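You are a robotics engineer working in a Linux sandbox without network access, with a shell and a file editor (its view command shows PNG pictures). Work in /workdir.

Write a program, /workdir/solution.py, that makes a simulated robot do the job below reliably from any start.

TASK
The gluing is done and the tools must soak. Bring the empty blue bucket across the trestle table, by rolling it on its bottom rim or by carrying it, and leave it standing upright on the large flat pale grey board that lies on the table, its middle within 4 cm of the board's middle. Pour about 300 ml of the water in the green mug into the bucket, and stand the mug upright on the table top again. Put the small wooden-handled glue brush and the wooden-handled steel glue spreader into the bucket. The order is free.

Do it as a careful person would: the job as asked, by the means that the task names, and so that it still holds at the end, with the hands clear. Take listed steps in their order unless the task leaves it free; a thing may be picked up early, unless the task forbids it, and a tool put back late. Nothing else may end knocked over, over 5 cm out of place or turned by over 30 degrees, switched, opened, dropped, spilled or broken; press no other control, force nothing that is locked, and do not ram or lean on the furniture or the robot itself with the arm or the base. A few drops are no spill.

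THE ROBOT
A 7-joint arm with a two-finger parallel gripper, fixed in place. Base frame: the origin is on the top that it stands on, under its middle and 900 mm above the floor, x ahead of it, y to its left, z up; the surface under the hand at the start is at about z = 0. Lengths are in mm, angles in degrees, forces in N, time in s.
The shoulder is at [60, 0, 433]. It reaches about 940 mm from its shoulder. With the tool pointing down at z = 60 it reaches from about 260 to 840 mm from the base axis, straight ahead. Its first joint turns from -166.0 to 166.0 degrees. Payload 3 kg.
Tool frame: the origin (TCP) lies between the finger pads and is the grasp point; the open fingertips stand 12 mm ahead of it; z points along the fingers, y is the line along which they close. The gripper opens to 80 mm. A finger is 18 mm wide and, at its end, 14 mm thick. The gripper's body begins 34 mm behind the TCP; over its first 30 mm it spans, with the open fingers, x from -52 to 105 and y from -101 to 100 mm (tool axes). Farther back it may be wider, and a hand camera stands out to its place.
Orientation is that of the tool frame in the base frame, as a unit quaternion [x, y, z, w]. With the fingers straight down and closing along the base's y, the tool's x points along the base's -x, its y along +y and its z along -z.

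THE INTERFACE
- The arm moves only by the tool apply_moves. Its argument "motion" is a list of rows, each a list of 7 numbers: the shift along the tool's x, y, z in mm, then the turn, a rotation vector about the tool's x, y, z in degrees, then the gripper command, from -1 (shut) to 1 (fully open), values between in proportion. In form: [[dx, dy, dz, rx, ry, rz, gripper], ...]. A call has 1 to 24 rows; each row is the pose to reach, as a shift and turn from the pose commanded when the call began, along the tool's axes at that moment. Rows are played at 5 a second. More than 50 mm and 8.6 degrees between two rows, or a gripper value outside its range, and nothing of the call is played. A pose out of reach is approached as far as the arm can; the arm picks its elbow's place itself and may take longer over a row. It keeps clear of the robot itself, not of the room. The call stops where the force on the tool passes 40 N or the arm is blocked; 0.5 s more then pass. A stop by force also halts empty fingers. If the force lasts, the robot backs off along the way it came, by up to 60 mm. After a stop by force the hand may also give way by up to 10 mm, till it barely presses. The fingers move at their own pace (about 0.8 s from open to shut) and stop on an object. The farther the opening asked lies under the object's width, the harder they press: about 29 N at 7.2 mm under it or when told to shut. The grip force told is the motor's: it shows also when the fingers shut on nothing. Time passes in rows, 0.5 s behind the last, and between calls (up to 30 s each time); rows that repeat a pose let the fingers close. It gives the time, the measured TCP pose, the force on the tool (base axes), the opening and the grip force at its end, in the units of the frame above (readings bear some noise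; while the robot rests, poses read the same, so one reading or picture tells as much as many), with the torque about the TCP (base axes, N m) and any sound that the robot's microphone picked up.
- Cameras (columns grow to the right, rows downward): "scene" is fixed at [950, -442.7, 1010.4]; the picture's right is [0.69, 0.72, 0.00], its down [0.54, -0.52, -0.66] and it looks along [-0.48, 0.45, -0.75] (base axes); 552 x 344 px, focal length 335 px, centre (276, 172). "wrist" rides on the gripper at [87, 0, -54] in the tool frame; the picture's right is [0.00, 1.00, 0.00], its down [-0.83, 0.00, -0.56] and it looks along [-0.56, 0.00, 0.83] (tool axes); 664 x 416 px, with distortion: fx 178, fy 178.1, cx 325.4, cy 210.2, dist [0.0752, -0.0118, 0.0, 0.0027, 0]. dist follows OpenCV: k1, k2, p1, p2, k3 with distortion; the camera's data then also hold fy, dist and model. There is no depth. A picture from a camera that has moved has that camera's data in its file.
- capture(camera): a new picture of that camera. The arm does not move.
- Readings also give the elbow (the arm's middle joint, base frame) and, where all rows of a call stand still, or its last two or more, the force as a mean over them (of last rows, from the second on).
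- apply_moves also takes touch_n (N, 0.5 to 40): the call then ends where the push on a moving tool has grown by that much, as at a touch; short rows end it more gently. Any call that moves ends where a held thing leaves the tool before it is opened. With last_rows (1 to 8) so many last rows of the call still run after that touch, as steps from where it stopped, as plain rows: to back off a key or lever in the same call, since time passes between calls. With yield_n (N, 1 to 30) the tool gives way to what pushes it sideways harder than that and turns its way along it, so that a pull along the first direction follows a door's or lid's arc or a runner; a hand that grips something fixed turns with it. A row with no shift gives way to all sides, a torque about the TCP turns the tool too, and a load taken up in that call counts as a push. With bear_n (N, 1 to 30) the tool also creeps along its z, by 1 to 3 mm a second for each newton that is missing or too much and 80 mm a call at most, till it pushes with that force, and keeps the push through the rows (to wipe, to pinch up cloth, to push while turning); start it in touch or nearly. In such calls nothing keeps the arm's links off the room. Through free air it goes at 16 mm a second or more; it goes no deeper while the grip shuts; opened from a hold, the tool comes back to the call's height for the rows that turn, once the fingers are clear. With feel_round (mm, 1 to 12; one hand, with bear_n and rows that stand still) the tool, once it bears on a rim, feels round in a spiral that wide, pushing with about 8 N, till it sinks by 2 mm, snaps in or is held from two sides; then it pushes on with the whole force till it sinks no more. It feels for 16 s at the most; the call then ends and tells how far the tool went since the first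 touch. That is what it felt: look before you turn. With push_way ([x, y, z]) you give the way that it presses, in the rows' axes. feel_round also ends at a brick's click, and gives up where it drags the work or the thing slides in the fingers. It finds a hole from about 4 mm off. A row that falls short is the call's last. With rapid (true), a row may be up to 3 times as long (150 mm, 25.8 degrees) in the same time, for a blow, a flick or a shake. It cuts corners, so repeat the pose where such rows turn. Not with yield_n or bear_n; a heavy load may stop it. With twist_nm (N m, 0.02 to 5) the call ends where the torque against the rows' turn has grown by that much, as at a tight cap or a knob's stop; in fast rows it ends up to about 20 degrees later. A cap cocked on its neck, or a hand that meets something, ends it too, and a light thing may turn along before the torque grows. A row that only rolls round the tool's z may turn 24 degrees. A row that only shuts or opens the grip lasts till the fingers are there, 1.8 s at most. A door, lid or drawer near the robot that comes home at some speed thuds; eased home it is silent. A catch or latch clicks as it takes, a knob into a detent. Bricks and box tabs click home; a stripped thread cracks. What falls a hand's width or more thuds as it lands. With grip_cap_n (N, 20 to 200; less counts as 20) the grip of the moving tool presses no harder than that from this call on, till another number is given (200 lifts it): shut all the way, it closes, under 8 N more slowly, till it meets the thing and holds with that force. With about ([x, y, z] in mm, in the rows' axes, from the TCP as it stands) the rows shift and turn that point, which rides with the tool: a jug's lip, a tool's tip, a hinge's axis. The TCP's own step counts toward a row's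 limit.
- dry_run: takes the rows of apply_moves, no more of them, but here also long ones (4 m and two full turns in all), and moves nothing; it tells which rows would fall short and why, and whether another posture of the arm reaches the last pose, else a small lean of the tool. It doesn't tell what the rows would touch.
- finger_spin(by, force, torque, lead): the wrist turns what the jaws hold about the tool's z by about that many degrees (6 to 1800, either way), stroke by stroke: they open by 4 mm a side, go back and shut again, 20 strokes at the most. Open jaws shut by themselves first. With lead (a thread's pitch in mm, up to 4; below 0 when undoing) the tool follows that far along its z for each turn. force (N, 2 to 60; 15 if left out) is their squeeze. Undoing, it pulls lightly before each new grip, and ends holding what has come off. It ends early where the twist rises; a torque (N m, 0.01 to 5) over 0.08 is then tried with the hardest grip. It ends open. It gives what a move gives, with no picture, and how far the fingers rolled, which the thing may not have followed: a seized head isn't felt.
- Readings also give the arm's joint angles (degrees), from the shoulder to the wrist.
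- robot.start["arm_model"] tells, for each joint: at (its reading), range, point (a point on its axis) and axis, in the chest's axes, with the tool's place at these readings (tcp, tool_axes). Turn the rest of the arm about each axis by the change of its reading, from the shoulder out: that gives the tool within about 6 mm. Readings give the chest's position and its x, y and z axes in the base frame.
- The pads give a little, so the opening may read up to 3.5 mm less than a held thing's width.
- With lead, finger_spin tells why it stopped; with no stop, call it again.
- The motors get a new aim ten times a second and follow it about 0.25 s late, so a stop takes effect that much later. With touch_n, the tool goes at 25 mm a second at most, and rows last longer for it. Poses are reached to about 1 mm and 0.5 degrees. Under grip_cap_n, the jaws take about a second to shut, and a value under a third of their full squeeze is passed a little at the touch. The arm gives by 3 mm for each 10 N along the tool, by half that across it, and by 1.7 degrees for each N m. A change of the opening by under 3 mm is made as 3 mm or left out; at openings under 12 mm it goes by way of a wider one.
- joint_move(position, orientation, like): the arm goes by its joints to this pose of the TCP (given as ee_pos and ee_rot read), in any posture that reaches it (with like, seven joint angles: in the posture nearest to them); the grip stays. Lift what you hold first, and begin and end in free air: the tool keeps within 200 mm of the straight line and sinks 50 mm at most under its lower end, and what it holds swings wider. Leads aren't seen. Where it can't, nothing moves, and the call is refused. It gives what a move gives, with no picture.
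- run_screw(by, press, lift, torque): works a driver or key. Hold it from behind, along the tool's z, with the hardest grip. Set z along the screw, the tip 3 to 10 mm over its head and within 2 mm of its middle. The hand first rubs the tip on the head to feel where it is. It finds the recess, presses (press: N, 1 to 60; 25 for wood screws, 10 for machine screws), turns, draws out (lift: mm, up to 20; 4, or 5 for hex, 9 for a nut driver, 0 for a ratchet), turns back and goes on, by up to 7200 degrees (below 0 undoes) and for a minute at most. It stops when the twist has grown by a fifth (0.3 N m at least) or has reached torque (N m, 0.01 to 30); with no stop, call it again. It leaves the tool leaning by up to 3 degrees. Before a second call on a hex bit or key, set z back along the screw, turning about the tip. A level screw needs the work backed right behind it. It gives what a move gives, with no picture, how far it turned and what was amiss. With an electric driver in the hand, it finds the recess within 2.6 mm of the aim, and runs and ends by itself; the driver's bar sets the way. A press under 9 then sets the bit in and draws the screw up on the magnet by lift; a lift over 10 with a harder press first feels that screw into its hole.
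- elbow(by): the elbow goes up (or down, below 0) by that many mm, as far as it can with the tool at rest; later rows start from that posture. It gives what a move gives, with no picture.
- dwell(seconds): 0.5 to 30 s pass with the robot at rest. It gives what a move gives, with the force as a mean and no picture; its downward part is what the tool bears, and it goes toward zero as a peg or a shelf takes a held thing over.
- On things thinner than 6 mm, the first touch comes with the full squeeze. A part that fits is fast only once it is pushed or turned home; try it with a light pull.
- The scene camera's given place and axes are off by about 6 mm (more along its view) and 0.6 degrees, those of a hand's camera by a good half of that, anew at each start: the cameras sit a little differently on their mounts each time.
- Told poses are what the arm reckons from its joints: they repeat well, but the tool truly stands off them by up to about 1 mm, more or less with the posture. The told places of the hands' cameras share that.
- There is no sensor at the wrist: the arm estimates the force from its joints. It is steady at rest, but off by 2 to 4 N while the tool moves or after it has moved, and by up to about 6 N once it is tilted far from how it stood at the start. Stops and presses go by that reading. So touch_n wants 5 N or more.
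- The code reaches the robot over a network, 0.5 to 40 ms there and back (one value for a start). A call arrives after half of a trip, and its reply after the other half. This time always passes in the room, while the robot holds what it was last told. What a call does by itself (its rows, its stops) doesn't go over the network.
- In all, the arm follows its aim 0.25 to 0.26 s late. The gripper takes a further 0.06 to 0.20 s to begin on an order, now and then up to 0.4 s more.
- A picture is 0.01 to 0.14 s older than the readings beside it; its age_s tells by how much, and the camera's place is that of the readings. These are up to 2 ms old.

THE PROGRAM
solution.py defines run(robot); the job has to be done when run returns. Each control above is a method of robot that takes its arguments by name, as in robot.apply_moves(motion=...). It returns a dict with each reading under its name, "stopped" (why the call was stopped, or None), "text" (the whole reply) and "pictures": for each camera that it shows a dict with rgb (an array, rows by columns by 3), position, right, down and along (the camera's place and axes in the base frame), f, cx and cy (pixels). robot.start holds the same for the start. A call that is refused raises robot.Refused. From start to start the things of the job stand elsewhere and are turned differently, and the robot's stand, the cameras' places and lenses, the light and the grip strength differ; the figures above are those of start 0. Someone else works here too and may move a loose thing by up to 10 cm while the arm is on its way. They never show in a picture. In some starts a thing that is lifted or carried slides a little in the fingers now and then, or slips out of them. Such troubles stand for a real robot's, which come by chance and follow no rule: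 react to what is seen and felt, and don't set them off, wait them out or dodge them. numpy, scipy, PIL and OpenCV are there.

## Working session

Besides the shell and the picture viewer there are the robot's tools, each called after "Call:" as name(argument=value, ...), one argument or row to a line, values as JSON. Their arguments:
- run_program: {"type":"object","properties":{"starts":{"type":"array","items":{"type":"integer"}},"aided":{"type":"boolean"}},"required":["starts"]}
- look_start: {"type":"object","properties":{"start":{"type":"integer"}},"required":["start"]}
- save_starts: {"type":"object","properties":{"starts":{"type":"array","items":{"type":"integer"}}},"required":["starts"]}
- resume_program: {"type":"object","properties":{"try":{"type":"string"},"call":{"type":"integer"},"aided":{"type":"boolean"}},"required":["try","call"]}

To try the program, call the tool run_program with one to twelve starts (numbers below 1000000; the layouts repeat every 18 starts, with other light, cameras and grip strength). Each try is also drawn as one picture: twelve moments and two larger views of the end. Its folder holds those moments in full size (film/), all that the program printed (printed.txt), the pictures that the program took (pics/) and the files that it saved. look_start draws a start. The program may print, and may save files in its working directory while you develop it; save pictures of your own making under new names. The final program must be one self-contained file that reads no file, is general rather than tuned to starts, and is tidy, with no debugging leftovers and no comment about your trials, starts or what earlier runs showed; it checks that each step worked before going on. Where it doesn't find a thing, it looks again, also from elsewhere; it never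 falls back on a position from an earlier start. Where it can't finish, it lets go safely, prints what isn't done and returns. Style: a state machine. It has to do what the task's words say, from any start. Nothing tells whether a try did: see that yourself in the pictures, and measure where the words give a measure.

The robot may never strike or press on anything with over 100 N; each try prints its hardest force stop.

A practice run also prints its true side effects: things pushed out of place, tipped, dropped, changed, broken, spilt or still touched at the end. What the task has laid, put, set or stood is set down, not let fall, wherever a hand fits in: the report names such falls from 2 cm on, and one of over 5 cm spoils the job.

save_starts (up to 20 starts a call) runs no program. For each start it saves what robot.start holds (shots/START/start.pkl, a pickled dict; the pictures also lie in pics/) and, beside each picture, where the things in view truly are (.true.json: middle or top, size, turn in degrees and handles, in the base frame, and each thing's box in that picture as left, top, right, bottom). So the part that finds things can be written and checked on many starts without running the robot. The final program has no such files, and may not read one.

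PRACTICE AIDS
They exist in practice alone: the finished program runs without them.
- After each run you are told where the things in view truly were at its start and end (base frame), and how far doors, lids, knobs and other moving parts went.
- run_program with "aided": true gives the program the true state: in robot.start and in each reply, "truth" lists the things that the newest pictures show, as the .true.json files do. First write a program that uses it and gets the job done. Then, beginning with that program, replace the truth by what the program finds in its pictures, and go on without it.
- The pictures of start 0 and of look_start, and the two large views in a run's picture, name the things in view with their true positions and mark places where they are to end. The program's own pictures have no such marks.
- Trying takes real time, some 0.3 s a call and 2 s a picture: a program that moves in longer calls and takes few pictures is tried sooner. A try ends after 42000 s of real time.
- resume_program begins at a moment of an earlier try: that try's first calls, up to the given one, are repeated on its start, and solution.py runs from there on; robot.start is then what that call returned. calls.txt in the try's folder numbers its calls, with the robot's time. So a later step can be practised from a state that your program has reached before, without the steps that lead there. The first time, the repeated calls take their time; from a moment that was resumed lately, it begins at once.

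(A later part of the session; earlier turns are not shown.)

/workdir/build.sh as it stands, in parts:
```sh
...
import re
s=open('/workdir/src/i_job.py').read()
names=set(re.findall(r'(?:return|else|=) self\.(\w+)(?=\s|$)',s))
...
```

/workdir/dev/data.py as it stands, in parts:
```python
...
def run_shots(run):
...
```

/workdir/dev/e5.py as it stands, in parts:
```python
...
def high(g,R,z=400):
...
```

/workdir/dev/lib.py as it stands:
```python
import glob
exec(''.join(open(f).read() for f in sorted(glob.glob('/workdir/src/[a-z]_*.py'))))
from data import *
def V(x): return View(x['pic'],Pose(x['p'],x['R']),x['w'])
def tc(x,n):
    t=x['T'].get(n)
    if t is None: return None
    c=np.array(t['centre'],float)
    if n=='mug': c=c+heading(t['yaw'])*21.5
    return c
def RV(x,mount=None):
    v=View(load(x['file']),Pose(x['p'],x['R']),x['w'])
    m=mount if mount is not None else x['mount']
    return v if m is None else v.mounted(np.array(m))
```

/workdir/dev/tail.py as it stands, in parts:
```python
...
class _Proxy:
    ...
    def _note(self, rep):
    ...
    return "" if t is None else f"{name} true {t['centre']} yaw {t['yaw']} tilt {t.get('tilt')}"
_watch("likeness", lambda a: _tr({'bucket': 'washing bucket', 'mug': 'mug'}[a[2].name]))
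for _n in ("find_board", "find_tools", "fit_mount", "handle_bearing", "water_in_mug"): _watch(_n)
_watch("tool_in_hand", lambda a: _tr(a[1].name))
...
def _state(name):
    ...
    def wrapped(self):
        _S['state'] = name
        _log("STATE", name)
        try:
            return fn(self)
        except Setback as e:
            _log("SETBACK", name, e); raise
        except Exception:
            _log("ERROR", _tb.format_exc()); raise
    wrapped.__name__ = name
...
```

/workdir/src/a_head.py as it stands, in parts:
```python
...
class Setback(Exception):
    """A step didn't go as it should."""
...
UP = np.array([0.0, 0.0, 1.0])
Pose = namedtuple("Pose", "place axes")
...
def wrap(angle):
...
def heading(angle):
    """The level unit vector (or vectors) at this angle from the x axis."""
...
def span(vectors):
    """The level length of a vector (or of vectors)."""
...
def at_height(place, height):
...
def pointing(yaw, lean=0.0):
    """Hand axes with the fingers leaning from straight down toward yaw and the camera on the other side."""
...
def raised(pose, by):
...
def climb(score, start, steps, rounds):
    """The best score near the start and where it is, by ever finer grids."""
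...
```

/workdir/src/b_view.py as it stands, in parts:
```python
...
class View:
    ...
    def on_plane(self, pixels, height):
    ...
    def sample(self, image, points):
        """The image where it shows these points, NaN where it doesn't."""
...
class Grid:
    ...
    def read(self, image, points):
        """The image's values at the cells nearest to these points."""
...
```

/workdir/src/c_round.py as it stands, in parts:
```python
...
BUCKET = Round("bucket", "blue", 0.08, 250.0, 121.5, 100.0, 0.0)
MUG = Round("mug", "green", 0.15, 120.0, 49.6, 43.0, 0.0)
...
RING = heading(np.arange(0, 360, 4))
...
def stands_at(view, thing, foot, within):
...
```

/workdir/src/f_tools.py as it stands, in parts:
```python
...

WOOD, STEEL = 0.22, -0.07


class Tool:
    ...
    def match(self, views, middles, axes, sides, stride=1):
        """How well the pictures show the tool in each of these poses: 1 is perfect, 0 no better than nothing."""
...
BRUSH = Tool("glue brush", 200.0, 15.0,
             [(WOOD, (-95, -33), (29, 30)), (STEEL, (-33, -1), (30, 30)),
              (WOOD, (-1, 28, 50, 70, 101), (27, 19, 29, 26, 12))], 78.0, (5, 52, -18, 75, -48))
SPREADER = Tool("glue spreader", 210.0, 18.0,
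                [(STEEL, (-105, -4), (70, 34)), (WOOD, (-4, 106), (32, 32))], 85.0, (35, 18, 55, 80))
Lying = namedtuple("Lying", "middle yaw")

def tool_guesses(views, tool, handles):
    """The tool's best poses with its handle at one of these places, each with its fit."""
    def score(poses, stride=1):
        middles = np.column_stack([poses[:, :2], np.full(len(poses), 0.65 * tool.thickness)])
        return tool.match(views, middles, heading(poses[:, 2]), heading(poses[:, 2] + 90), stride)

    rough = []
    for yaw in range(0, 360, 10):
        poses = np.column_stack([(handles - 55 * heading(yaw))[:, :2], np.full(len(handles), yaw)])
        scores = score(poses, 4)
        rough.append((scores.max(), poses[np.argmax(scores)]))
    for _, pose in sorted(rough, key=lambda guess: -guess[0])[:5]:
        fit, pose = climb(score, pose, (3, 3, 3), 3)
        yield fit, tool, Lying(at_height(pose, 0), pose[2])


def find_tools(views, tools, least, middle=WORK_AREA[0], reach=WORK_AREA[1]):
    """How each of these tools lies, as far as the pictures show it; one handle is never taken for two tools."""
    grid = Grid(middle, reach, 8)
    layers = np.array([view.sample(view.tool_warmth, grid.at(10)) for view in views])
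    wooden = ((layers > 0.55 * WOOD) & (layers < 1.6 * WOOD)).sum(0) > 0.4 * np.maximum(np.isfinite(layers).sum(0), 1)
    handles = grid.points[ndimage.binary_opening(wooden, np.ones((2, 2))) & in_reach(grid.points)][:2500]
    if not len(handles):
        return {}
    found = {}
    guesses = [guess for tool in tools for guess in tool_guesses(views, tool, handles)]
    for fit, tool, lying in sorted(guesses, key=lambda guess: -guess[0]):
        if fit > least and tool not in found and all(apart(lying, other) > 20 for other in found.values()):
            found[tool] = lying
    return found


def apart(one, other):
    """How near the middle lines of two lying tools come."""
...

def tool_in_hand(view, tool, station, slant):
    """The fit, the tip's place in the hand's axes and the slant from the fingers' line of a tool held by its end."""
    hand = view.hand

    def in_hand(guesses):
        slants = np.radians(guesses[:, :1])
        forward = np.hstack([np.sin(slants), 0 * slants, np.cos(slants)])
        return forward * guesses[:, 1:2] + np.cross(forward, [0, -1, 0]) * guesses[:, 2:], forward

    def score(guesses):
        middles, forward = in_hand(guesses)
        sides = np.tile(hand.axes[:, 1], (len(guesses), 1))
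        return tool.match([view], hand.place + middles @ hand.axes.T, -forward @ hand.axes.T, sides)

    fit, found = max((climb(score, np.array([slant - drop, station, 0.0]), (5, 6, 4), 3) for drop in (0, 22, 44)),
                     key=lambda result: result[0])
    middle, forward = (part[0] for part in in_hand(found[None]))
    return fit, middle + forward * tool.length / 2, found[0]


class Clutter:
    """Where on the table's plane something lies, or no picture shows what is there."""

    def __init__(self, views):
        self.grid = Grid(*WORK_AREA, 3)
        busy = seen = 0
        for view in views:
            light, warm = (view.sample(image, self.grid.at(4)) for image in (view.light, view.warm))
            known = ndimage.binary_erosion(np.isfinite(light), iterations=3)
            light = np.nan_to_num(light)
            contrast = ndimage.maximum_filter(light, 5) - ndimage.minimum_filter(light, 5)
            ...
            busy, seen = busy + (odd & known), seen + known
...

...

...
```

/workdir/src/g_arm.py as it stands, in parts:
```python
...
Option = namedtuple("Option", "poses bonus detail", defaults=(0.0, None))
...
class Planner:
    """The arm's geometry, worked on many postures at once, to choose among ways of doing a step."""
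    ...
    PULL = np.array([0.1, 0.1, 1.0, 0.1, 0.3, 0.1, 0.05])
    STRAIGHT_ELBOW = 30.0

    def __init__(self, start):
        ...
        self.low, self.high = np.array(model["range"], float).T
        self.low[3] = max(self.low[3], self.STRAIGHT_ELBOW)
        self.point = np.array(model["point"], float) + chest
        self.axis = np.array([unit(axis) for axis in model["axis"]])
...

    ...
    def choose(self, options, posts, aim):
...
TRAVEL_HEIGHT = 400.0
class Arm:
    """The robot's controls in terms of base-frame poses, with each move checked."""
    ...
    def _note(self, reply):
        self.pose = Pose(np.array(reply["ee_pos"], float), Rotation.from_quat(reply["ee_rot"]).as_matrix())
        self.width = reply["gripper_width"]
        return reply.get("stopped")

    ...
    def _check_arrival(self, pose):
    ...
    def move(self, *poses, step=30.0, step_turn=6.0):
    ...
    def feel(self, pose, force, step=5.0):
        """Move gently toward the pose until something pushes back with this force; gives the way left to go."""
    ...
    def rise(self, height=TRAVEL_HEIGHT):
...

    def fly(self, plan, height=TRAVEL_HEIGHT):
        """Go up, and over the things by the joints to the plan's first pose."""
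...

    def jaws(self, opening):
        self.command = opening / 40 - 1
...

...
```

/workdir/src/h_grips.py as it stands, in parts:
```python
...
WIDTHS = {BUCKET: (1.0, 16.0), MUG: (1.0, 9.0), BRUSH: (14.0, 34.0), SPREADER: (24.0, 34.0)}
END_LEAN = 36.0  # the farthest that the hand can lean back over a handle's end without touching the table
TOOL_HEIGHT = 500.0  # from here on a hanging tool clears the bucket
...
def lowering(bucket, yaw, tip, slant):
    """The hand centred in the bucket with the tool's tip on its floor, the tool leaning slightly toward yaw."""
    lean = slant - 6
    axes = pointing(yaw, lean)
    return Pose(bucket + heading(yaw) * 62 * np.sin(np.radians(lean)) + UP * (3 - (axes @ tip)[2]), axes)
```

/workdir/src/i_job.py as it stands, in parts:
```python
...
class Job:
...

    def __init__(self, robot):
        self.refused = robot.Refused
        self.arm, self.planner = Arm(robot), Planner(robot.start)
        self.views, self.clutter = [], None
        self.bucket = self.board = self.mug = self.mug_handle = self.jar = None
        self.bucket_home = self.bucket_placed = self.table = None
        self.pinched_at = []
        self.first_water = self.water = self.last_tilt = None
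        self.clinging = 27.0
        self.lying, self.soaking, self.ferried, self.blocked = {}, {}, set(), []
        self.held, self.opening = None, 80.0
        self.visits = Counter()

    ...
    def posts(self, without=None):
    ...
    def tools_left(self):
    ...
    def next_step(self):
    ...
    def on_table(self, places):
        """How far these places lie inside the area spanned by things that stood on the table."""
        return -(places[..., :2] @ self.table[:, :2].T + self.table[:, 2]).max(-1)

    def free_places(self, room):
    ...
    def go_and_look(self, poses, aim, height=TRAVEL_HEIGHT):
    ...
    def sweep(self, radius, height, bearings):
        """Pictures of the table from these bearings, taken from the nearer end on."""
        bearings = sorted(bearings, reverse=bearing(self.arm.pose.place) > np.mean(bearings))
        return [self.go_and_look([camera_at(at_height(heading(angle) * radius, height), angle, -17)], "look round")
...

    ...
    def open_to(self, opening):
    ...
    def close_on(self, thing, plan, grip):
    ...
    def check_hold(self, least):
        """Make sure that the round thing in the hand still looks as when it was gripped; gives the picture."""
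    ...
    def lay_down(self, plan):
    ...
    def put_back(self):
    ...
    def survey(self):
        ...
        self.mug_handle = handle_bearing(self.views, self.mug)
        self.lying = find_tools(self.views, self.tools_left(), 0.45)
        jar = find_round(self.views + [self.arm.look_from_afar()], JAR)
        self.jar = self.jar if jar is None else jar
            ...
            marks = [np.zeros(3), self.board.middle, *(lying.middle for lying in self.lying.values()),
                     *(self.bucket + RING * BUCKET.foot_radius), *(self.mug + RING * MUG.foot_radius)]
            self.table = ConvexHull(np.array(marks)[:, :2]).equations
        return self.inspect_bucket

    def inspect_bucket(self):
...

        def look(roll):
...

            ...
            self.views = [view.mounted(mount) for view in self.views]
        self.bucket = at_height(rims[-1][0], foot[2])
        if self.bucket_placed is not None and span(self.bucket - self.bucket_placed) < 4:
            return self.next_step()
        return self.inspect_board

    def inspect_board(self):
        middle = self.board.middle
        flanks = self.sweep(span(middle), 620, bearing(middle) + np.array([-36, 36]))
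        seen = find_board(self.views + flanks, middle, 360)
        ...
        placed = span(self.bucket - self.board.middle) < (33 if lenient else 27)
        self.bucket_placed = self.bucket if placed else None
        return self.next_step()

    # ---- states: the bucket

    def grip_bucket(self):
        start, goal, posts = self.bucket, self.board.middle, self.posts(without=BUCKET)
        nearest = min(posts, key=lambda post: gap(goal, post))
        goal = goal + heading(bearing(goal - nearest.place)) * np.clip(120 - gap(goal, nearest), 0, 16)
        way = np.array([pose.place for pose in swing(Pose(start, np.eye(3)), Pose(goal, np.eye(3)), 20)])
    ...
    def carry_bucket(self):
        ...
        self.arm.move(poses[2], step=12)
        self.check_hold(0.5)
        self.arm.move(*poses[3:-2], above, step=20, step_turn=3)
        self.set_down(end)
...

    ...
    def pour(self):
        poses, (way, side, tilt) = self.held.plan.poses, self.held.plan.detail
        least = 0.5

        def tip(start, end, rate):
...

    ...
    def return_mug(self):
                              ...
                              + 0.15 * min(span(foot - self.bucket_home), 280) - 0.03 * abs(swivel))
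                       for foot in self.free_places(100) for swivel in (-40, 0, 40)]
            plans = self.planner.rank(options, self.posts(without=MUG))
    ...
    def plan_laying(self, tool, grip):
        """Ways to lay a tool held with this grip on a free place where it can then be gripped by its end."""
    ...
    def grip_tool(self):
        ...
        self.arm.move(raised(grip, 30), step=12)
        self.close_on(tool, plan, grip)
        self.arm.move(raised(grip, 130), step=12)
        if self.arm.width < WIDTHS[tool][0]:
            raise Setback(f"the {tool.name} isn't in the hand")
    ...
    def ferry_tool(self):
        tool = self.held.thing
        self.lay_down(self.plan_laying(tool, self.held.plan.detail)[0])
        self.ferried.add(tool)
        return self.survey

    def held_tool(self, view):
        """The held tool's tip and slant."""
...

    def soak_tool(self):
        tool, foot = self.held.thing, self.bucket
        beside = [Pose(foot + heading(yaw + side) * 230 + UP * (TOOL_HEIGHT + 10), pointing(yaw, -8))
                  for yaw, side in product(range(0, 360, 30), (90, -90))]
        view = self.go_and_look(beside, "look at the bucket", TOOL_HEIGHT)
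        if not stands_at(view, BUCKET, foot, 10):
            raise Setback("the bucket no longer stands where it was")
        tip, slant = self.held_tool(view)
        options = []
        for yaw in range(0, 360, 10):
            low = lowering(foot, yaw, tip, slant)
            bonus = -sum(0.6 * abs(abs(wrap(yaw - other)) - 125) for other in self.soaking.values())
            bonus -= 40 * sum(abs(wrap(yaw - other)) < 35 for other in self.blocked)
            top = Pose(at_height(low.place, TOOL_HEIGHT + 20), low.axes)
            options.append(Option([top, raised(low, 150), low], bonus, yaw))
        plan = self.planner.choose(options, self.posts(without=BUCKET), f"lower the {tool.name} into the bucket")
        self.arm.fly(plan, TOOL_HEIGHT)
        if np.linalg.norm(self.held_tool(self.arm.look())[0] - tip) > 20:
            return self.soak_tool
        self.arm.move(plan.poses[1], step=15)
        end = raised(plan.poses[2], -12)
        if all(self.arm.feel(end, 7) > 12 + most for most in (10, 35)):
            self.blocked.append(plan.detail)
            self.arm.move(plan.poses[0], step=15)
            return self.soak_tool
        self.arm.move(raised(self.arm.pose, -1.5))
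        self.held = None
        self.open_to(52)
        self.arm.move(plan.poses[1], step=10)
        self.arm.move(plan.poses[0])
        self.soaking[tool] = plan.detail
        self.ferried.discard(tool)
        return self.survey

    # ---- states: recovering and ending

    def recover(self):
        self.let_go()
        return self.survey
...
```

View /tmp/m.png

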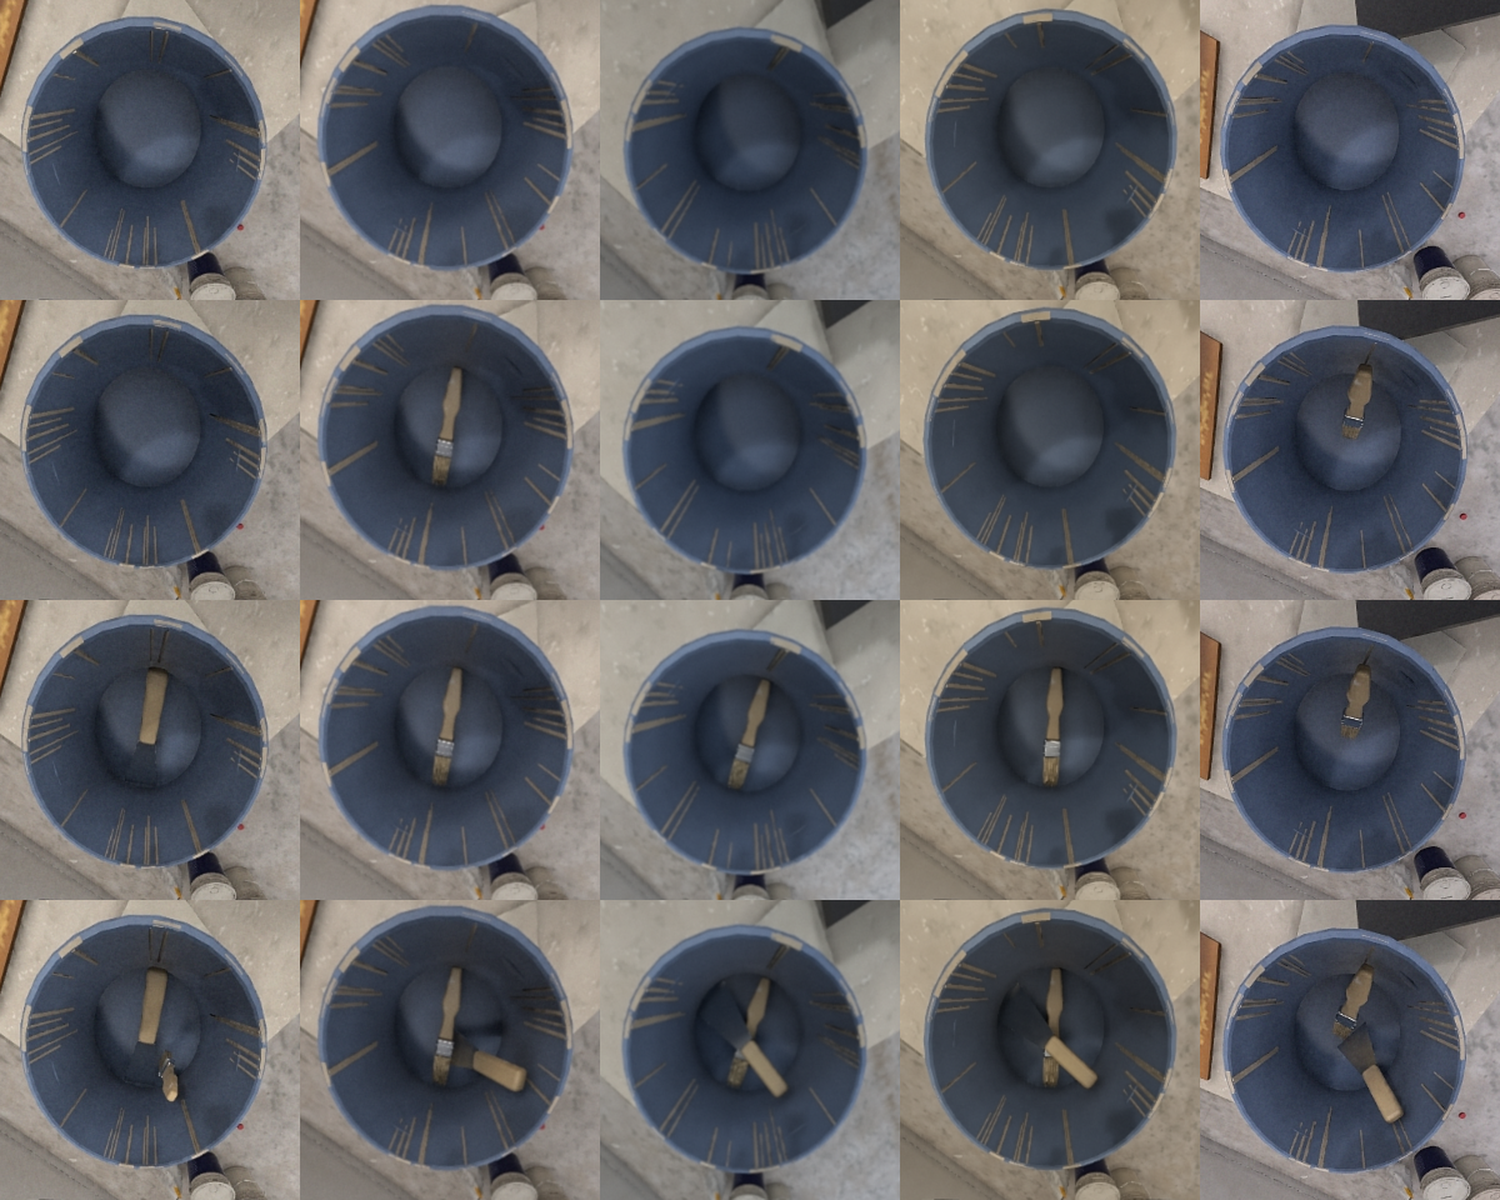

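```bash
cd /workdir/dev && cat > t19.py <<'P'
from lib import *
def tih(view, tool, station, slant, off, ws, wo):
    hand = view.hand
    def in_hand(guesses):
        slants = np.radians(guesses[:, :1])
        forward = np.hstack([np.sin(slants), 0 * slants, np.cos(slants)])
        return forward * guesses[:, 1:2] + np.cross(forward, [0, -1, 0]) * guesses[:, 2:], forward
    def score(guesses):
        middles, forward = in_hand(guesses)
        sides = np.tile(hand.axes[:, 1], (len(guesses), 1))
        return tool.match([view], hand.place + middles @ hand.axes.T, -forward @ hand.axes.T, sides)-ws*(guesses[:,1]-station)**2-wo*(guesses[:,2]-off)**2
    fit, found = max((climb(score, np.array([slant - drop, station, off]), (5, 6, 4), 3) for drop in (0, 22, 44)), key=lambda result: result[0])
    return np.r_[fit,found]
for run in ('008_start0','008_start1','008_start2','008_start17','009_start0','009_start2','009_start3','009_start17','010_start2','010_start0','010_start3','010_start16','010_start17'):
    try: S=run_shots(run)
    except Exception: continue
    n=0
    for k,x in S.items():
        if x['state']!='soak_tool': continue
        for tool in (BRUSH,SPREADER):
            t=x['T'].get(tool.name)
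            if t is None or t['centre'][2]<300 or t['tilt']>60: continue
            n+=1
            if n>3: continue
            ax=heading(t['yaw'])*np.cos(np.radians(t['tilt']))+UP*np.sin(np.radians(t['tilt']))
            c=(np.array(t['centre'])-x['p'])@x['R']; f=-ax@x['R']; sl=np.degrees(np.arctan2(f[0],f[2])); nn=np.cross(f,[0,-1,0])
            v=RV(x)
            print(run[2:],k,tool.name[5:8],'true',np.round([sl,c@f,c@nn]),'free',tih(v,tool,tool.end_station,54,0,0,0).round(1),'A',tih(v,tool,tool.end_station,54,0,2e-4,2e-3).round(1),'B',tih(v,tool,tool.end_station,54,0,1e-3,1e-2).round(1))
P
python3 t19.py
```

```text
8_start1 119 bru true [ 46.  79. -11.] free [  0.8  46.8  80.6 -11.8] A [ 0.8 44.  77.  -0.3] B [ 0.8 44.  77.   0. ]
8_start1 127 bru true [45. 80. -9.] free [ 0.8 44.8 80.6 -8.6] A [ 0.8 42.8 78.   0. ] B [ 0.8 42.8 78.   0. ]
8_start17 111 bru true [ 54.  77. -10.] free [ 0.6 46.8 77.3  5.4] A [ 0.6 49.8 78.  -0.6] B [ 0.6 48.2 79.   0. ]
8_start17 125 bru true [54. 76. -9.] free [ 0.6 46.8 77.3  3.5] A [ 0.6 48.2 78.  -0.3] B [ 0.6 47.8 78.5  0. ]
8_start17 139 bru true [ 54.  76. -10.] free [  0.6  54.   78.  -11.2] A [ 0.6 49.8 77.  -1. ] B [ 0.6 49.8 76.1 -0.3]
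0_start2 36 bru true [54. 78. -8.] free [ 0.9 52.8 79.4 -5.6] A [ 0.9 50.8 78.5 -0.2] B [ 0.9 50.2 79.   0. ]
0_start2 47 bru true [54. 77. -9.] free [ 0.9 47.6 77.3  5.1] A [ 0.9 50.2 78.  -0.3] B [ 0.9 50.2 78.  -0.3]
0_start2 58 bru true [54. 77. -9.] free [ 0.9 52.4 79.  -6.7] A [ 0.9 50.2 78.  -1. ] B [ 0.9 49.8 78.   0. ]
0_start0 45 bru true [53. 75. -9.] free [ 0.9 44.8 78.   6.7] A [ 0.9 47.  80.4  0. ] B [ 0.9 47.  80.4  0. ]
0_start0 64 spr true [54. 84. -7.] free [ 1.  51.  88.6 -8.6] A [ 0.9 44.8 91.2 -0.6] B [ 0.9 46.  89.6  0. ]
0_start0 66 spr true [54. 84. -7.] free [ 1.  51.8 88.6 -9.3] A [ 0.9 44.8 92.2 -0.6] B [ 0.9 45.2 89.6  0. ]
0_start3 52 bru true [ 54.  78. -10.] free [ 0.9 49.  80.4 -0.6] A [ 0.9 49.  80.4 -0.6] B [ 0.8 49.  80.4 -0.6]
0_start3 62 spr true [54. 85. -8.] free [ 0.9 43.2 94.4  1.4] A [ 0.9 45.6 90.3  0. ] B [ 0.9 49.2 86.4  0. ]
0_start16 65 bru true [ 48.  78. -10.] free [ 0.6 44.  75.6  6.4] A [ 0.6 45.2 79.   0.8] B [ 0.6 46.  79.2  0.6]
0_start16 76 bru true [ 51.  77. -10.] free [ 0.7 44.  75.6  8.6] A [ 0.6 47.  79.  -0.6] B [ 0.6 47.  78.   0. ]
0_start16 86 spr true [54. 85. -8.] free [ 0.9 38.4 92.9 12.5] A [ 0.8 48.6 89.1  0.6] B [ 0.8 48.4 89.3  0. ]
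0_start17 50 bru true [ 54.  77. -10.] free [ 0.9 46.8 75.6  5.1] A [ 0.9 47.8 77.   1. ] B [ 0.9 47.8 78.5  0. ]
0_start17 69 spr true [54. 85. -8.] free [  0.9  53.2  86.  -10.9] A [ 0.9 47.2 88.1 -0.3] B [ 0.9 48.6 85.5  0. ]
```

```bash
cd /workdir/dev && sed -i "s/'free',tih.*/*[tih(v,tool,tool.end_station,54,o,w,1).round(2)[:3] for o,w in ((-5,2e-4),(-7,0),(-7,2e-4),(-9,5e-4))])/" t19.py && python3 t19.py
```

```text
8_start1 119 bru true [ 46.  79. -11.] [ 0.8  44.8  78.48] [ 0.81 45.2  79.2 ] [ 0.81 45.2  79.2 ] [ 0.81 46.   80.16]
8_start1 127 bru true [45. 80. -9.] [ 0.8 43.2 80.4] [ 0.81 44.   80.64] [ 0.8  44.   80.64] [ 0.8  44.8  80.64]
8_start17 111 bru true [ 54.  77. -10.] [ 0.63 51.   79.2 ] [ 0.62 51.8  79.68] [ 0.62 51.8  79.68] [ 0.63 52.   80.4 ]
8_start17 125 bru true [54. 76. -9.] [ 0.63 49.8  79.68] [ 0.64 51.   79.2 ] [ 0.64 50.8  79.44] [ 0.64 52.   79.44]
8_start17 139 bru true [ 54.  76. -10.] [ 0.57 49.8  79.68] [ 0.58 51.2  79.44] [ 0.58 51.2  79.44] [ 0.58 52.   78.96]
0_start2 36 bru true [54. 78. -8.] [ 0.92 52.8  79.44] [ 0.92 53.6  79.44] [ 0.92 53.6  79.44] [ 0.9  54.8  79.44]
0_start2 47 bru true [54. 77. -9.] [ 0.91 52.4  78.96] [ 0.92 52.8  79.44] [ 0.91 52.8  79.44] [ 0.9  54.   78.96]
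0_start2 58 bru true [54. 77. -9.] [ 0.91 52.   78.96] [ 0.91 52.4  78.96] [ 0.91 52.4  78.96] [ 0.89 54.   78.  ]
0_start0 45 bru true [53. 75. -9.] [ 0.87 50.2  78.  ] [ 0.88 49.8  81.6 ] [ 0.88 49.8  81.6 ] [ 0.87 52.6  78.24]
0_start0 64 spr true [54. 84. -7.] [ 0.96 48.2  89.56] [ 0.96 49.   90.04] [ 0.96 50.2  88.6 ] [ 0.96 52.   88.36]
0_start0 66 spr true [54. 84. -7.] [ 0.96 49.   88.6 ] [ 0.96 49.4  89.56] [ 0.96 50.2  88.6 ] [ 0.96 52.   87.4 ]
0_start3 52 bru true [ 54.  78. -10.] [ 0.86 51.   80.16] [ 0.86 51.2  81.36] [ 0.85 51.2  81.36] [ 0.86 53.2  79.92]
0_start3 62 spr true [54. 85. -8.] [ 0.92 49.   90.04] [ 0.92 50.2  89.56] [ 0.92 50.   89.8 ] [ 0.91 53.4  87.4 ]
0_start16 65 bru true [ 48.  78. -10.] [ 0.59 47.   82.8 ] [ 0.6  47.6  83.28] [ 0.59 47.6  83.28] [ 0.59 51.   79.2 ]
0_start16 76 bru true [ 51.  77. -10.] [ 0.64 49.8  78.48] [ 0.63 50.2  79.2 ] [ 0.63 50.2  79.2 ] [ 0.62 51.   79.2 ]
0_start16 86 spr true [54. 85. -8.] [ 0.83 53.   88.6 ] [ 0.83 55.   85.  ] [ 0.83 55.   85.  ] [ 0.83 55.4  85.96]
0_start17 50 bru true [ 54.  77. -10.] [ 0.9  50.2  78.96] [ 0.9 51.  79.2] [ 0.9 51.  79.2] [ 0.91 52.   78.96]
0_start17 69 spr true [54. 85. -8.] [ 0.91 48.4  89.32] [ 0.92 49.2  88.84] [ 0.92 52.   85.  ] [ 0.92 52.4  85.96]
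```

```bash
cd /workdir && for r in "010_start3 112 133" "010_start16 84 104"; do set -- $r; grep -a '^\[' runs/$1/log.txt | awk -v a=$2 -v b=$3 '{match($0,/c[0-9]+\]/); n=substr($0,RSTART+1,RLENGTH-2)+0; if(n>=a&&n<=b) print}' | grep -a "find_tools\|wrist\|SETB" | sed -E 's/capture .*pic ([0-9]+).*(glue brush: \([^)]*\)).*/pic \1 \2/' | cut -c1-150; done; cd dev; cat > t20.py <<'P'
from lib import *
for run in ('010_start2','010_start0','010_start3','010_start16','010_start17'):
    S=run_shots(run); ks=[k for k in S if S[k]['state']=='inspect_bucket']
    out=[]
    for k in ks[-5:]:
        x=S[k]; v=RV(x); foot=at_height(x['T']['washing bucket']['centre'],8)
        inside=span(v.on_plane(v.pixels,258)-foot)<100
        r=[]
        for th,ker in ((0.05,3),(0.1,3),(0.1,4)):
            r.append(int(ndimage.binary_opening(inside&(v.warm>th)&~v.hidden,np.ones((ker,ker))).sum()))
        out.append(r)
    print(run,out)
P
python3 t20.py
```

```text
[ 248.6 c120]   pic 37 glue brush: ([ 436. -301.    8.], 20.00)
[ 250.9 c122]   pic 38 glue brush: ([ 436. -301.    8.], 20.00)
[ 253.8 c124]   pic 39 glue brush: ([ 436. -301.    8.], 20.00)
[ 253.8 c124]   find_tools  => {glue spreader: ([ 638.2 -229.6    0. ], 280.72), glue brush: ([ 436.8 -302.5    0. ], 21.20)} (3.0s)
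[ 260.0 c127]   pic 41 glue brush: ([ 436. -301.    8.], 20.00)
[ 267.5 c131]   pic 42 glue brush: ([ 436. -301.    8.], 20.00)
[ 267.5 c131]   find_tools  => {glue brush: ([ 435.  -301.8    0. ], 20.72)} (0.4s)
[ 269.4 c133]   pic 43 glue brush: ([ 371. -343.    8.], 19.00)
[ 269.4 c133]   find_tools  => {glue brush: ([ 370.2 -343.5    0. ], 20.00)} (0.4s)
[ 269.4 c133] SETBACK grip_tool the glue brush no longer lies where it was
[ 176.1 c85]   pic 26 glue brush: ([ 645. -557.    8.], -114.00)
[ 178.4 c87]   pic 27 glue brush: ([ 645. -557.    8.], -114.00)
[ 183.3 c91]   pic 28 glue brush: ([ 645. -557.    8.], -114.00)
[ 186.2 c93]   pic 29 glue brush: ([ 645. -557.    8.], -114.00)
[ 189.7 c95]   pic 30 glue brush: ([ 645. -557.    8.], -114.00)
[ 189.7 c95]   find_tools  => {glue spreader: ([ 602.7 -315.5    0. ], 241.60), glue brush: ([ 641.  -557.4    0. ], 246.00)} (2.5s)
[ 195.3 c98]   pic 32 glue brush: ([ 645. -557.    8.], -114.00)
[ 205.3 c102]   pic 33 glue brush: ([ 645. -557.    8.], -114.00)
[ 205.3 c102]   find_tools  => {glue brush: ([ 645.7 -554.7    0. ], 246.00)} (0.4s)
[ 207.1 c104]   pic 34 glue brush: ([ 619. -508.    8.], -122.00)
[ 207.1 c104]   find_tools  => {} (0.4s)
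[ 207.1 c104] SETBACK grip_tool the glue brush no longer lies where it was
010_start2 [[0, 0, 0], [0, 0, 0], [0, 0, 0], [905, 857, 857], [1231, 1121, 1112]]
010_start0 [[0, 0, 0], [0, 0, 0], [814, 706, 706], [816, 714, 711], [1739, 1526, 1506]]
010_start3 [[0, 0, 0], [0, 0, 0], [0, 0, 0], [804, 710, 704], [1409, 1297, 1282]]
010_start16 [[0, 0, 0], [0, 0, 0], [0, 0, 0], [786, 686, 683], [1452, 1319, 1313]]
010_start17 [[0, 0, 0], [0, 0, 0], [709, 654, 648], [697, 628, 619], [1615, 1414, 1408]]
```

```bash
cd /workdir && python3 - <<'P'
import re
def sub(path, old, new):
    s=open(path).read()
    assert s.count(old)==1,(path,old,s.count(old))
    open(path,'w').write(s.replace(old,new))
f='src/f_tools.py'
s=open(f).read()
a=s.index('def tool_guesses'); b=s.index('def find_tools')
s=s[:a]+'''def tool_guesses(views, tool, handles):
    """The tool's best few poses with its handle at one of these places, each with its fit."""
    def score(poses, stride=1):
        middles = np.column_stack([poses[:, :2], np.full(len(poses), 0.65 * tool.thickness)])
        return tool.match(views, middles, heading(poses[:, 2]), heading(poses[:, 2] + 90), stride)

    poses = np.array([np.column_stack([(handles - 55 * heading(yaw))[:, :2], np.full(len(handles), yaw)])
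                      for yaw in range(0, 360, 10)])
    scores, poses = np.concatenate([score(batch, 4) for batch in poses]), poses.reshape(-1, 3)
    for _ in range(6):
        rough = poses[np.argmax(scores)]
        scores[(span(poses - rough) < 40) & (np.abs(wrap(poses[:, 2] - rough[2])) < 35)] = -np.inf
        fit, pose = climb(score, rough, (3, 3, 3), 3)
        yield fit, Lying(at_height(pose, 0), pose[2])


def blade_shows(views, lying):
    """From 0 to 1, how clearly any picture shows the spreader's blade lighter or darker than both sides of it."""
    line = lying.middle + UP * 4 + np.linspace(-93, -43, 8)[:, None] * heading(lying.yaw)
    bands = line + np.array([[-49, -45, -41], [-15, 0, 15], [41, 45, 49]])[..., None, None] * heading(lying.yaw + 90)
    contrast = 0.0
    for view in views:
        light = view.sample(view.light, bands).reshape(3, -1)
        if np.isfinite(light).mean(1).min() > 0.5:
            left, blade, right = np.nanmedian(light, 1)
            contrast = max(contrast, abs(np.median([blade - left, blade - right, 0])))
    return min(1.0, contrast / 0.15)


'''+s[b:]
open(f,'w').write(s)
sub(f,'''    guesses = [guess for tool in tools for guess in tool_guesses(views, tool, handles)]
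    for fit, tool, lying in sorted(guesses, key=lambda guess: -guess[0]):
        if fit > least and tool not in found and all(apart(lying, other) > 20 for other in found.values()):
''','''    guesses = [(fit - (0.25 * (1 - blade_shows(views, lying)) if tool is SPREADER else 0), tool, lying)
               for tool in tools for fit, lying in tool_guesses(views, tool, handles) if fit > least]
    for _, tool, lying in sorted(guesses, key=lambda guess: -guess[0]):
        if tool not in found and all(apart(lying, other) > 20 for other in found.values()):
''')
s=open(f).read()
a=s.index('def tool_in_hand'); b=s.index('class Clutter')
s=s[:a]+'''def tool_in_hand(view, tool, slant):
    """The fit, the tip's place in the hand's axes and the slant from the fingers' line of a tool held by its end."""
    hand = view.hand

    def in_hand(guesses):
        slants = np.radians(guesses[:, :1])
        forward = np.hstack([np.sin(slants), 0 * slants, np.cos(slants)])
        return forward * guesses[:, 1:] + np.cross(forward, [0, 1, 0]) * UNDER_TCP, forward

    def score(guesses):
        middles, forward = in_hand(guesses)
        sides = np.tile(hand.axes[:, 1], (len(guesses), 1))
        fits = tool.match([view], hand.place + middles @ hand.axes.T, -forward @ hand.axes.T, sides)
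        return fits - 3e-4 * (guesses[:, 1] - tool.end_station) ** 2

    fit, found = max((climb(score, np.array([slant - drop, tool.end_station]), (5, 6), 3) for drop in (0, 22, 44)),
                     key=lambda result: result[0])
    middle, forward = (part[0] for part in in_hand(found[None]))
    return fit, middle + forward * tool.length / 2, found[0]


def wood_in_bucket(view, foot):
    """How many pixels of a picture from above show wood in the bucket; thin runs of glue don't count."""
    inside = span(view.on_plane(view.pixels, foot[2] + BUCKET.height) - foot) < BUCKET.foot_radius
    return int(ndimage.binary_opening(inside & (view.warm > 0.07) & ~view.hidden, np.ones((3, 3))).sum())


'''+s[b:]
s=s.replace("WOOD, STEEL = 0.22, -0.07\n","WOOD, STEEL = 0.22, -0.07\nUNDER_TCP = 9.0  # how far a pinched tool's middle line passes under the TCP\n")
open(f,'w').write(s)

f='src/g_arm.py'
sub(f,"    STRAIGHT_ELBOW = 30.0\n","    ELBOW_RANGE = (30.0, 168.0)\n")
sub(f,"        self.low[3] = max(self.low[3], self.STRAIGHT_ELBOW)\n","        self.low[3], self.high[3] = self.ELBOW_RANGE\n")
sub(f,'''    def __init__(self, robot):
        self.robot = robot
        self.mount = None
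        self.pose = self.width = None
''','''    def __init__(self, robot, planner):
        self.robot, self.planner = robot, planner
        self.mount = None
        self.pose = self.posture = self.width = None
''')
sub(f,'''        self.width = reply["gripper_width"]
''','''        self.posture, self.width = np.array(reply["joint angles"], float), reply["gripper_width"]
''')
s=open(f).read()
a=s.index('    def fly('); b=s.index('    def jaws')
s=s[:a]+'''    def _by_joints(self, pose, posture, halvings):
        """Go to the pose by the joints; a way that the robot refuses is tried in two halves."""
        try:
            stopped = self._note(self.robot.joint_move(
                position=pose.place.tolist(), orientation=Rotation.from_matrix(pose.axes).as_quat().tolist(),
                like=posture.tolist()))
        except self.robot.Refused as refusal:
            if not halvings:
                raise Setback(f"the arm finds no way: {refusal}") from refusal
            halfway = (self.posture + posture) / 2
            place, axes = (part[0] for part in self.planner.forward(halfway[None])[:2])
            height = max(place[2], (self.pose.place[2] + pose.place[2]) / 2)
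            self._by_joints(Pose(at_height(place, height), axes), halfway, halvings - 1)
            self._by_joints(pose, posture, halvings - 1)
        else:
            if stopped:
                raise Setback(stopped)
            self._check_arrival(pose)

    def fly(self, plan, height=TRAVEL_HEIGHT):
        """Go up, and over the things to the plan's first pose."""
        self.rise(height)
        self._by_joints(plan.poses[0], plan.posture, 2)

'''+s[b:]
open(f,'w').write(s)

f='src/h_grips.py'
sub(f,"    lean = slant - 6\n","    lean = slant - 5\n")

f='src/i_job.py'
sub(f,"        self.arm, self.planner = Arm(robot), Planner(robot.start)\n","        self.planner = Planner(robot.start)\n        self.arm = Arm(robot, self.planner)\n")
sub(f,"        self.lying, self.soaking, self.ferried, self.blocked = {}, {}, set(), []\n",
"        self.lying, self.ferried, self.soaking = {}, set(), set()\n        self.last_tool, self.wood, self.entries, self.blocked = None, 0, [], []\n")
sub(f,"        bearings = sorted(bearings, reverse=","        bearings = sorted(np.clip(bearings, -100, 98), reverse=")
sub(f,'''        self.lying = find_tools(self.views, self.tools_left(), 0.45)
        jar =''','''        jar =''')
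sub(f,'''            self.bucket_home = self.bucket
            marks = [np.zeros(3), self.board.middle, *(lying.middle for lying in self.lying.values()),
                     *(self.bucket + RING * BUCKET.foot_radius), *(self.mug + RING * MUG.foot_radius)]
            self.table = ConvexHull(np.array(marks)[:, :2]).equations
''','''            self.bucket_home = self.bucket
''')
sub(f,'''        self.bucket = at_height(rims[-1][0], foot[2])
        if self.bucket_placed is not None and span(self.bucket - self.bucket_placed) < 4:
            return self.next_step()
        return self.inspect_board
''','''        self.bucket = at_height(rims[-1][0], foot[2])
        wood = wood_in_bucket(views[-1], self.bucket)
        if self.last_tool is not None and wood > self.wood + 60:
            self.soaking.add(self.last_tool)
        self.last_tool, self.wood = None, wood
        unmoved = self.bucket_placed is not None and span(self.bucket - self.bucket_placed) < 4
        return self.locate_tools if unmoved else self.inspect_board
''')
sub(f,'''        self.bucket_placed = self.bucket if placed else None
        return self.next_step()
''','''        self.bucket_placed = self.bucket if placed else None
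        return self.locate_tools

    def locate_tools(self):
        self.lying = find_tools(self.views, self.tools_left(), 0.45)
        self.footprints += [self.board.middle, *(lying.middle for lying in self.lying.values()),
                            *(self.bucket_home + RING * BUCKET.foot_radius), *(self.mug + RING * MUG.foot_radius)]
        return self.next_step()
''')
sub(f,"        self.bucket_home = self.bucket_placed = self.table = None\n        self.pinched_at = []\n","        self.bucket_home = self.bucket_placed = None\n        self.footprints, self.pinched_at = [np.zeros(3)], []\n")
sub(f,'''        return -(places[..., :2] @ self.table[:, :2].T + self.table[:, 2]).max(-1)
''','''        return -(places[..., :2] @ self.table[:, :2].T + self.table[:, 2]).max(-1)
''')
sub(f,'''*(self.mug + RING * MUG.foot_radius)]
        return self.next_step()''','''*(self.mug + RING * MUG.foot_radius)]
        self.table = ConvexHull(np.array(self.footprints)[:, :2]).equations
        return self.next_step()''')
sub(f,"        self.bucket_home = self.bucket_placed = None\n","        self.bucket_home = self.bucket_placed = self.table = None\n")
sub(f,"        self.check_hold(0.5)\n","        self.check_hold(0.7)\n")
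sub(f,"        least = 0.5\n","        least = 0.9 if self.visits[\"pour\"] < 4 else 0.8\n")
sub(f,"                       for foot in self.free_places(100) for swivel in (-40, 0, 40)]","                       for foot in self.free_places(100) if span(foot) > 370 for swivel in (-40, 0, 40)]")
sub(f,'''        self.close_on(tool, plan, grip)
''','''        self.close_on(tool, plan, grip)
        self.last_tool = tool
''')
sub(f,'''        tool = self.held.thing
        self.lay_down(self.plan_laying(tool, self.held.plan.detail)[0])
        self.ferried.add(tool)
''','''        """Lay a tool whose end couldn't be gripped on a place where it can."""
        self.ferried.add(self.held.thing)
        self.put_back()
''')
s=open(f).read()
a=s.index('    def held_tool('); b=s.index('    # ---- states: recovering')
s=s[:a]+'''    def soak_tool(self):
        tool, foot = self.held.thing, self.bucket
        beside = [Pose(foot + heading(yaw + side) * 230 + UP * (TOOL_HEIGHT + 10), pointing(yaw, -8))
                  for yaw, side in product(range(0, 360, 30), (90, -90))]
        view = self.go_and_look(beside, "look at the bucket", TOOL_HEIGHT)
        if not stands_at(view, BUCKET, foot, 10):
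            raise Setback("the bucket no longer stands where it was")
        fit, tip, slant = tool_in_hand(view, tool, 90 - END_LEAN)
        if self.arm.width < WIDTHS[tool][0] or fit < 0.35 or not 10 < slant < 63 or np.linalg.norm(tip) < 160:
            raise Setback(f"the {tool.name} has slid in the fingers")
        options = []
        for yaw in range(0, 360, 10):
            low = lowering(foot, yaw, tip, slant)
            bonus = -sum(0.6 * abs(abs(wrap(yaw - other)) - 95) for other in self.entries)
            bonus -= 40 * sum(abs(wrap(yaw - other)) < 35 for other in self.blocked)
            top = Pose(at_height(low.place, TOOL_HEIGHT + 20), low.axes)
            options.append(Option([top, raised(low, 150), low], bonus, yaw))
        plan = self.planner.choose(options, self.posts(without=BUCKET), f"lower the {tool.name} into the bucket")
        self.arm.fly(plan, TOOL_HEIGHT)
        if np.linalg.norm(tool_in_hand(self.arm.look(), tool, 90 - END_LEAN)[1] - tip) > 25:
            return self.soak_tool
        self.arm.move(plan.poses[1], step=15)
        end = raised(plan.poses[2], -20)
        leeway = 18 if len(self.blocked) < 3 else 35
        if all(self.arm.feel(end, 7) > 20 + most for most in (10, leeway)):
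            self.blocked.append(plan.detail)
            self.arm.move(plan.poses[0], step=15)
            return self.soak_tool
        self.arm.move(raised(self.arm.pose, -1.5))
        self.held = None
        self.open_to(52)
        self.arm.move(plan.poses[1], step=10)
        self.arm.move(plan.poses[0])
        self.entries.append(plan.detail)
        self.ferried.discard(tool)
        return self.survey

'''+s[b:]
open(f,'w').write(s)
P
sed -i 's/for _n in ("find_board", "find_tools", "fit_mount", "handle_bearing", "water_in_mug")/for _n in ("find_board", "find_tools", "fit_mount", "handle_bearing", "water_in_mug", "wood_in_bucket")/' dev/tail.py
sed -i 's/_log("ERROR", _tb.format_exc()); raise/_log("ERROR", _tb.format_exc()[-300:].replace("\\n", " | ")); raise/' dev/tail.py
./build.sh pour; cd dev; cat > t21.py <<'P'
from lib import *
for run in ('010_start2','010_start0','010_start3','010_start16','010_start17'):
    S=run_shots(run); out=[]
    for k,x in S.items():
        if x['state']!='soak_tool': continue
        for tool in (BRUSH,SPREADER):
            t=x['T'].get(tool.name)
            if t is None or t['centre'][2]<300: continue
            f,tip,sl=tool_in_hand(RV(x),tool,54); out.append(f"{'*' if t['tilt']>60 else ''}{tool.name[5]} {f:.2f} {tip[0]:.0f},{tip[2]:.0f} {sl:.0f}")
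    print(run,' | '.join(out))
P
python3 t21.py; python3 t11.py $(seq 0 17) | grep -v "lowering\|glue" | cut -c1-130
```

```text
STATES = 'carry_bucket ferry_tool finish give_up grip_bucket grip_mug grip_tool inspect_board inspect_bucket inspect_mug locate_tools pour recover return_mug soak_tool survey'
010_start2 b 0.91 141,111 55 | *b 0.10 145,93 60 | b 0.90 139,112 54 | *b 0.21 141,105 56 | b 0.89 139,112 54 | *b 0.15 143,96 59 | s 0.94 151,116 55 | *s 0.63 142,135 49 | b 0.92 139,112 54 | *b 0.49 137,112 54
010_start0 b 0.87 136,115 53 | *b 0.32 138,119 52 | s 0.96 148,124 53 | *s 0.71 141,138 48 | s 0.96 146,126 52 | *s 0.70 144,137 49
010_start3 b 0.86 139,114 54 | *b 0.65 139,114 54 | s 0.91 149,122 53 | *s 0.55 156,107 58
010_start16 b 0.59 134,120 51 | *b 0.36 127,131 47 | b 0.62 134,120 51 | *b 0.38 131,126 49 | s 0.83 152,116 55 | *s 0.70 144,135 49
010_start17 b 0.91 135,118 52 | *b 0.60 137,118 52 | s 0.92 146,124 52 | *s 0.64 152,115 56
0 bucket r 468 board r 500 mug r 405 0.3s
    ('bucket', -18.31873036260946, array([-19.,   2.,  -2., 120.,  -0.,  64., -92.]))
    ('mug', (579.6252292317939, 90, 74.09649830925382), array([ 15., -26.,   1., 146.,   2.,  63., -60.]))
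1 bucket r 458 board r 421 mug r 477 0.3s
    ('bucket', -3.8806397529487526, array([ -4.,  -0.,  -0., 122.,  -0.,  64., -90.]))
    ('mug', (528.9972785325381, 90, 74.09649830925382), array([ 27., -16.,   2., 137.,   4.,  61., -32.]))
2 bucket r 396 board r 488 mug r 583 0.3s
    ('bucket', 315.1843891715993, array([-30., -10.,  -3., 134.,   1.,  62., -79.]))
    ('mug', (373.8595307417375, -90, 74.09649830925382), array([ 34.,  -6.,   3., 128.,  -3.,  57., -21.]))
3 bucket r 514 board r 426 mug r 521 0.3s
    ('bucket', -57.94739176283076, array([-59.,  14.,  -4., 103.,   1.,  68., -95.]))
    ('mug', (320.2640999693617, -90, 74.09649830925382), array([-18., -23.,  -2., 145.,  -3.,  55., -64.]))
4 bucket r 505 board r 504 mug r 349 0.3s
    ('bucket', -14.449030126459453, array([-15.,   8.,  -1., 112.,  -0.,  66., -91.]))
    ('mug', (531.1935915547989, 90, 74.09649830925382), array([ -0., -46.,   0., 160.,   4.,  67., -16.]))
5 bucket r 557 board r 490 mug r 477 0.3s
    ('bucket', -15.50760083118114, array([-16.,  14.,  -1., 103.,   0.,  69., -92.]))
    ('mug', (552.8051628061288, 90, 74.09649830925382), array([ 13., -17.,   1., 138.,   4.,  61., -33.]))
6 bucket r 533 board r 470 mug r 380 0.3s
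    ('bucket', -22.95874255448133, array([-24.,  13.,  -2., 105.,   0.,  68., -92.]))
    ('mug', (304.71818584186315, -90, 74.09649830925382), array([ 11., -34.,   3., 152.,  -1.,  64.,  44.]))
7 bucket r 536 board r 393 mug r 414 0.3s
    ('bucket', -18.26593521429351, array([-19.,  13.,  -1., 105.,   0.,  68., -92.]))
    ('mug', (355.9269393051204, -90, 74.09649830925382), array([ 13., -24.,   3., 144.,  -1.,  63.,  61.]))
8 bucket r 448 board r 535 mug r 333 0.3s
    ('bucket', -7.31552530439626, array([ -7.,  -2.,  -1., 124.,  -0.,  63., -91.]))
    there is no safe way to pour
9 bucket r 515 board r 480 mug r 432 0.3s
    ('bucket', -14.494599925926911, array([-15.,  10.,  -1., 110.,   0.,  67., -92.]))
    ('mug', (236.09579321052763, 90, 74.09649830925382), array([ 26., -19.,   2., 139.,   1.,  63., -93.]))
10 bucket r 365 board r 390 mug r 508 0.3s
    ('bucket', -10.108099409568094, array([-10., -16.,  -1., 140.,  -1.,  62., -91.]))
    ('mug', (357.179125844302, -90, 74.09649830925382), array([ 27., -16.,   3., 138.,  -3.,  58.,   1.]))
11 bucket r 424 board r 404 mug r 449 0.3s
    ('bucket', -26.927677851040503, array([-27.,  -5.,  -3., 128.,  -1.,  63., -93.]))
    ('mug', (361.1060934518518, -90, 74.09649830925382), array([ 26., -22.,   4., 142.,  -2.,  61.,  31.]))
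12 bucket r 427 board r 430 mug r 320 0.3s
    ('bucket', -24.94390526342458, array([-25.,  -5.,  -2., 127.,  -1.,  63., -93.]))
    there is no safe way to pour
13 bucket r 428 board r 582 mug r 345 0.3s
    ('bucket', -49.35517856201692, array([-50.,  -2.,  -5., 124.,  -1.,  64., -95.]))
    ('mug', (606.0562375860145, -90, 74.09649830925382), array([-15., -37.,   1., 154.,   1.,  66.,  91.]))
14 bucket r 397 board r 387 mug r 489 0.3s
    ('bucket', 307.5509467264087, array([-38.,  -9.,  -4., 133.,   1.,  62., -79.]))
    ('mug', (368.5807753509274, -90, 74.09649830925382), array([ 28., -27.,   3., 148.,  -1.,  56., -44.]))
15 bucket r 433 board r 377 mug r 502 0.3s
    ('bucket', -33.323262169046004, array([-34.,  -3.,  -3., 125.,  -1.,  63., -93.]))
    ('mug', (378.65595520036607, -90, 74.09649830925382), array([ 33., -18.,   4., 140.,  -3.,  58.,  -7.]))
16 bucket r 433 board r 469 mug r 429 0.3s
    ('bucket', -72.23514669930253, array([-72.,   3.,  -6., 119.,  -0.,  65., -96.]))
    ('mug', (485.45484982912217, 90, 74.09649830925382), array([-38., -19.,  -4., 139.,  -0.,  63., -72.]))
17 bucket r 434 board r 366 mug r 524 0.3s
    ('bucket', -24.498574191433754, array([-25.,  -3.,  -2., 126.,  -0.,  63., -93.]))
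    ('mug', (346.11140603482534, -90, 74.09649830925382), array([ 20., -15.,   3., 137.,  -3.,  58.,  -5.]))
```

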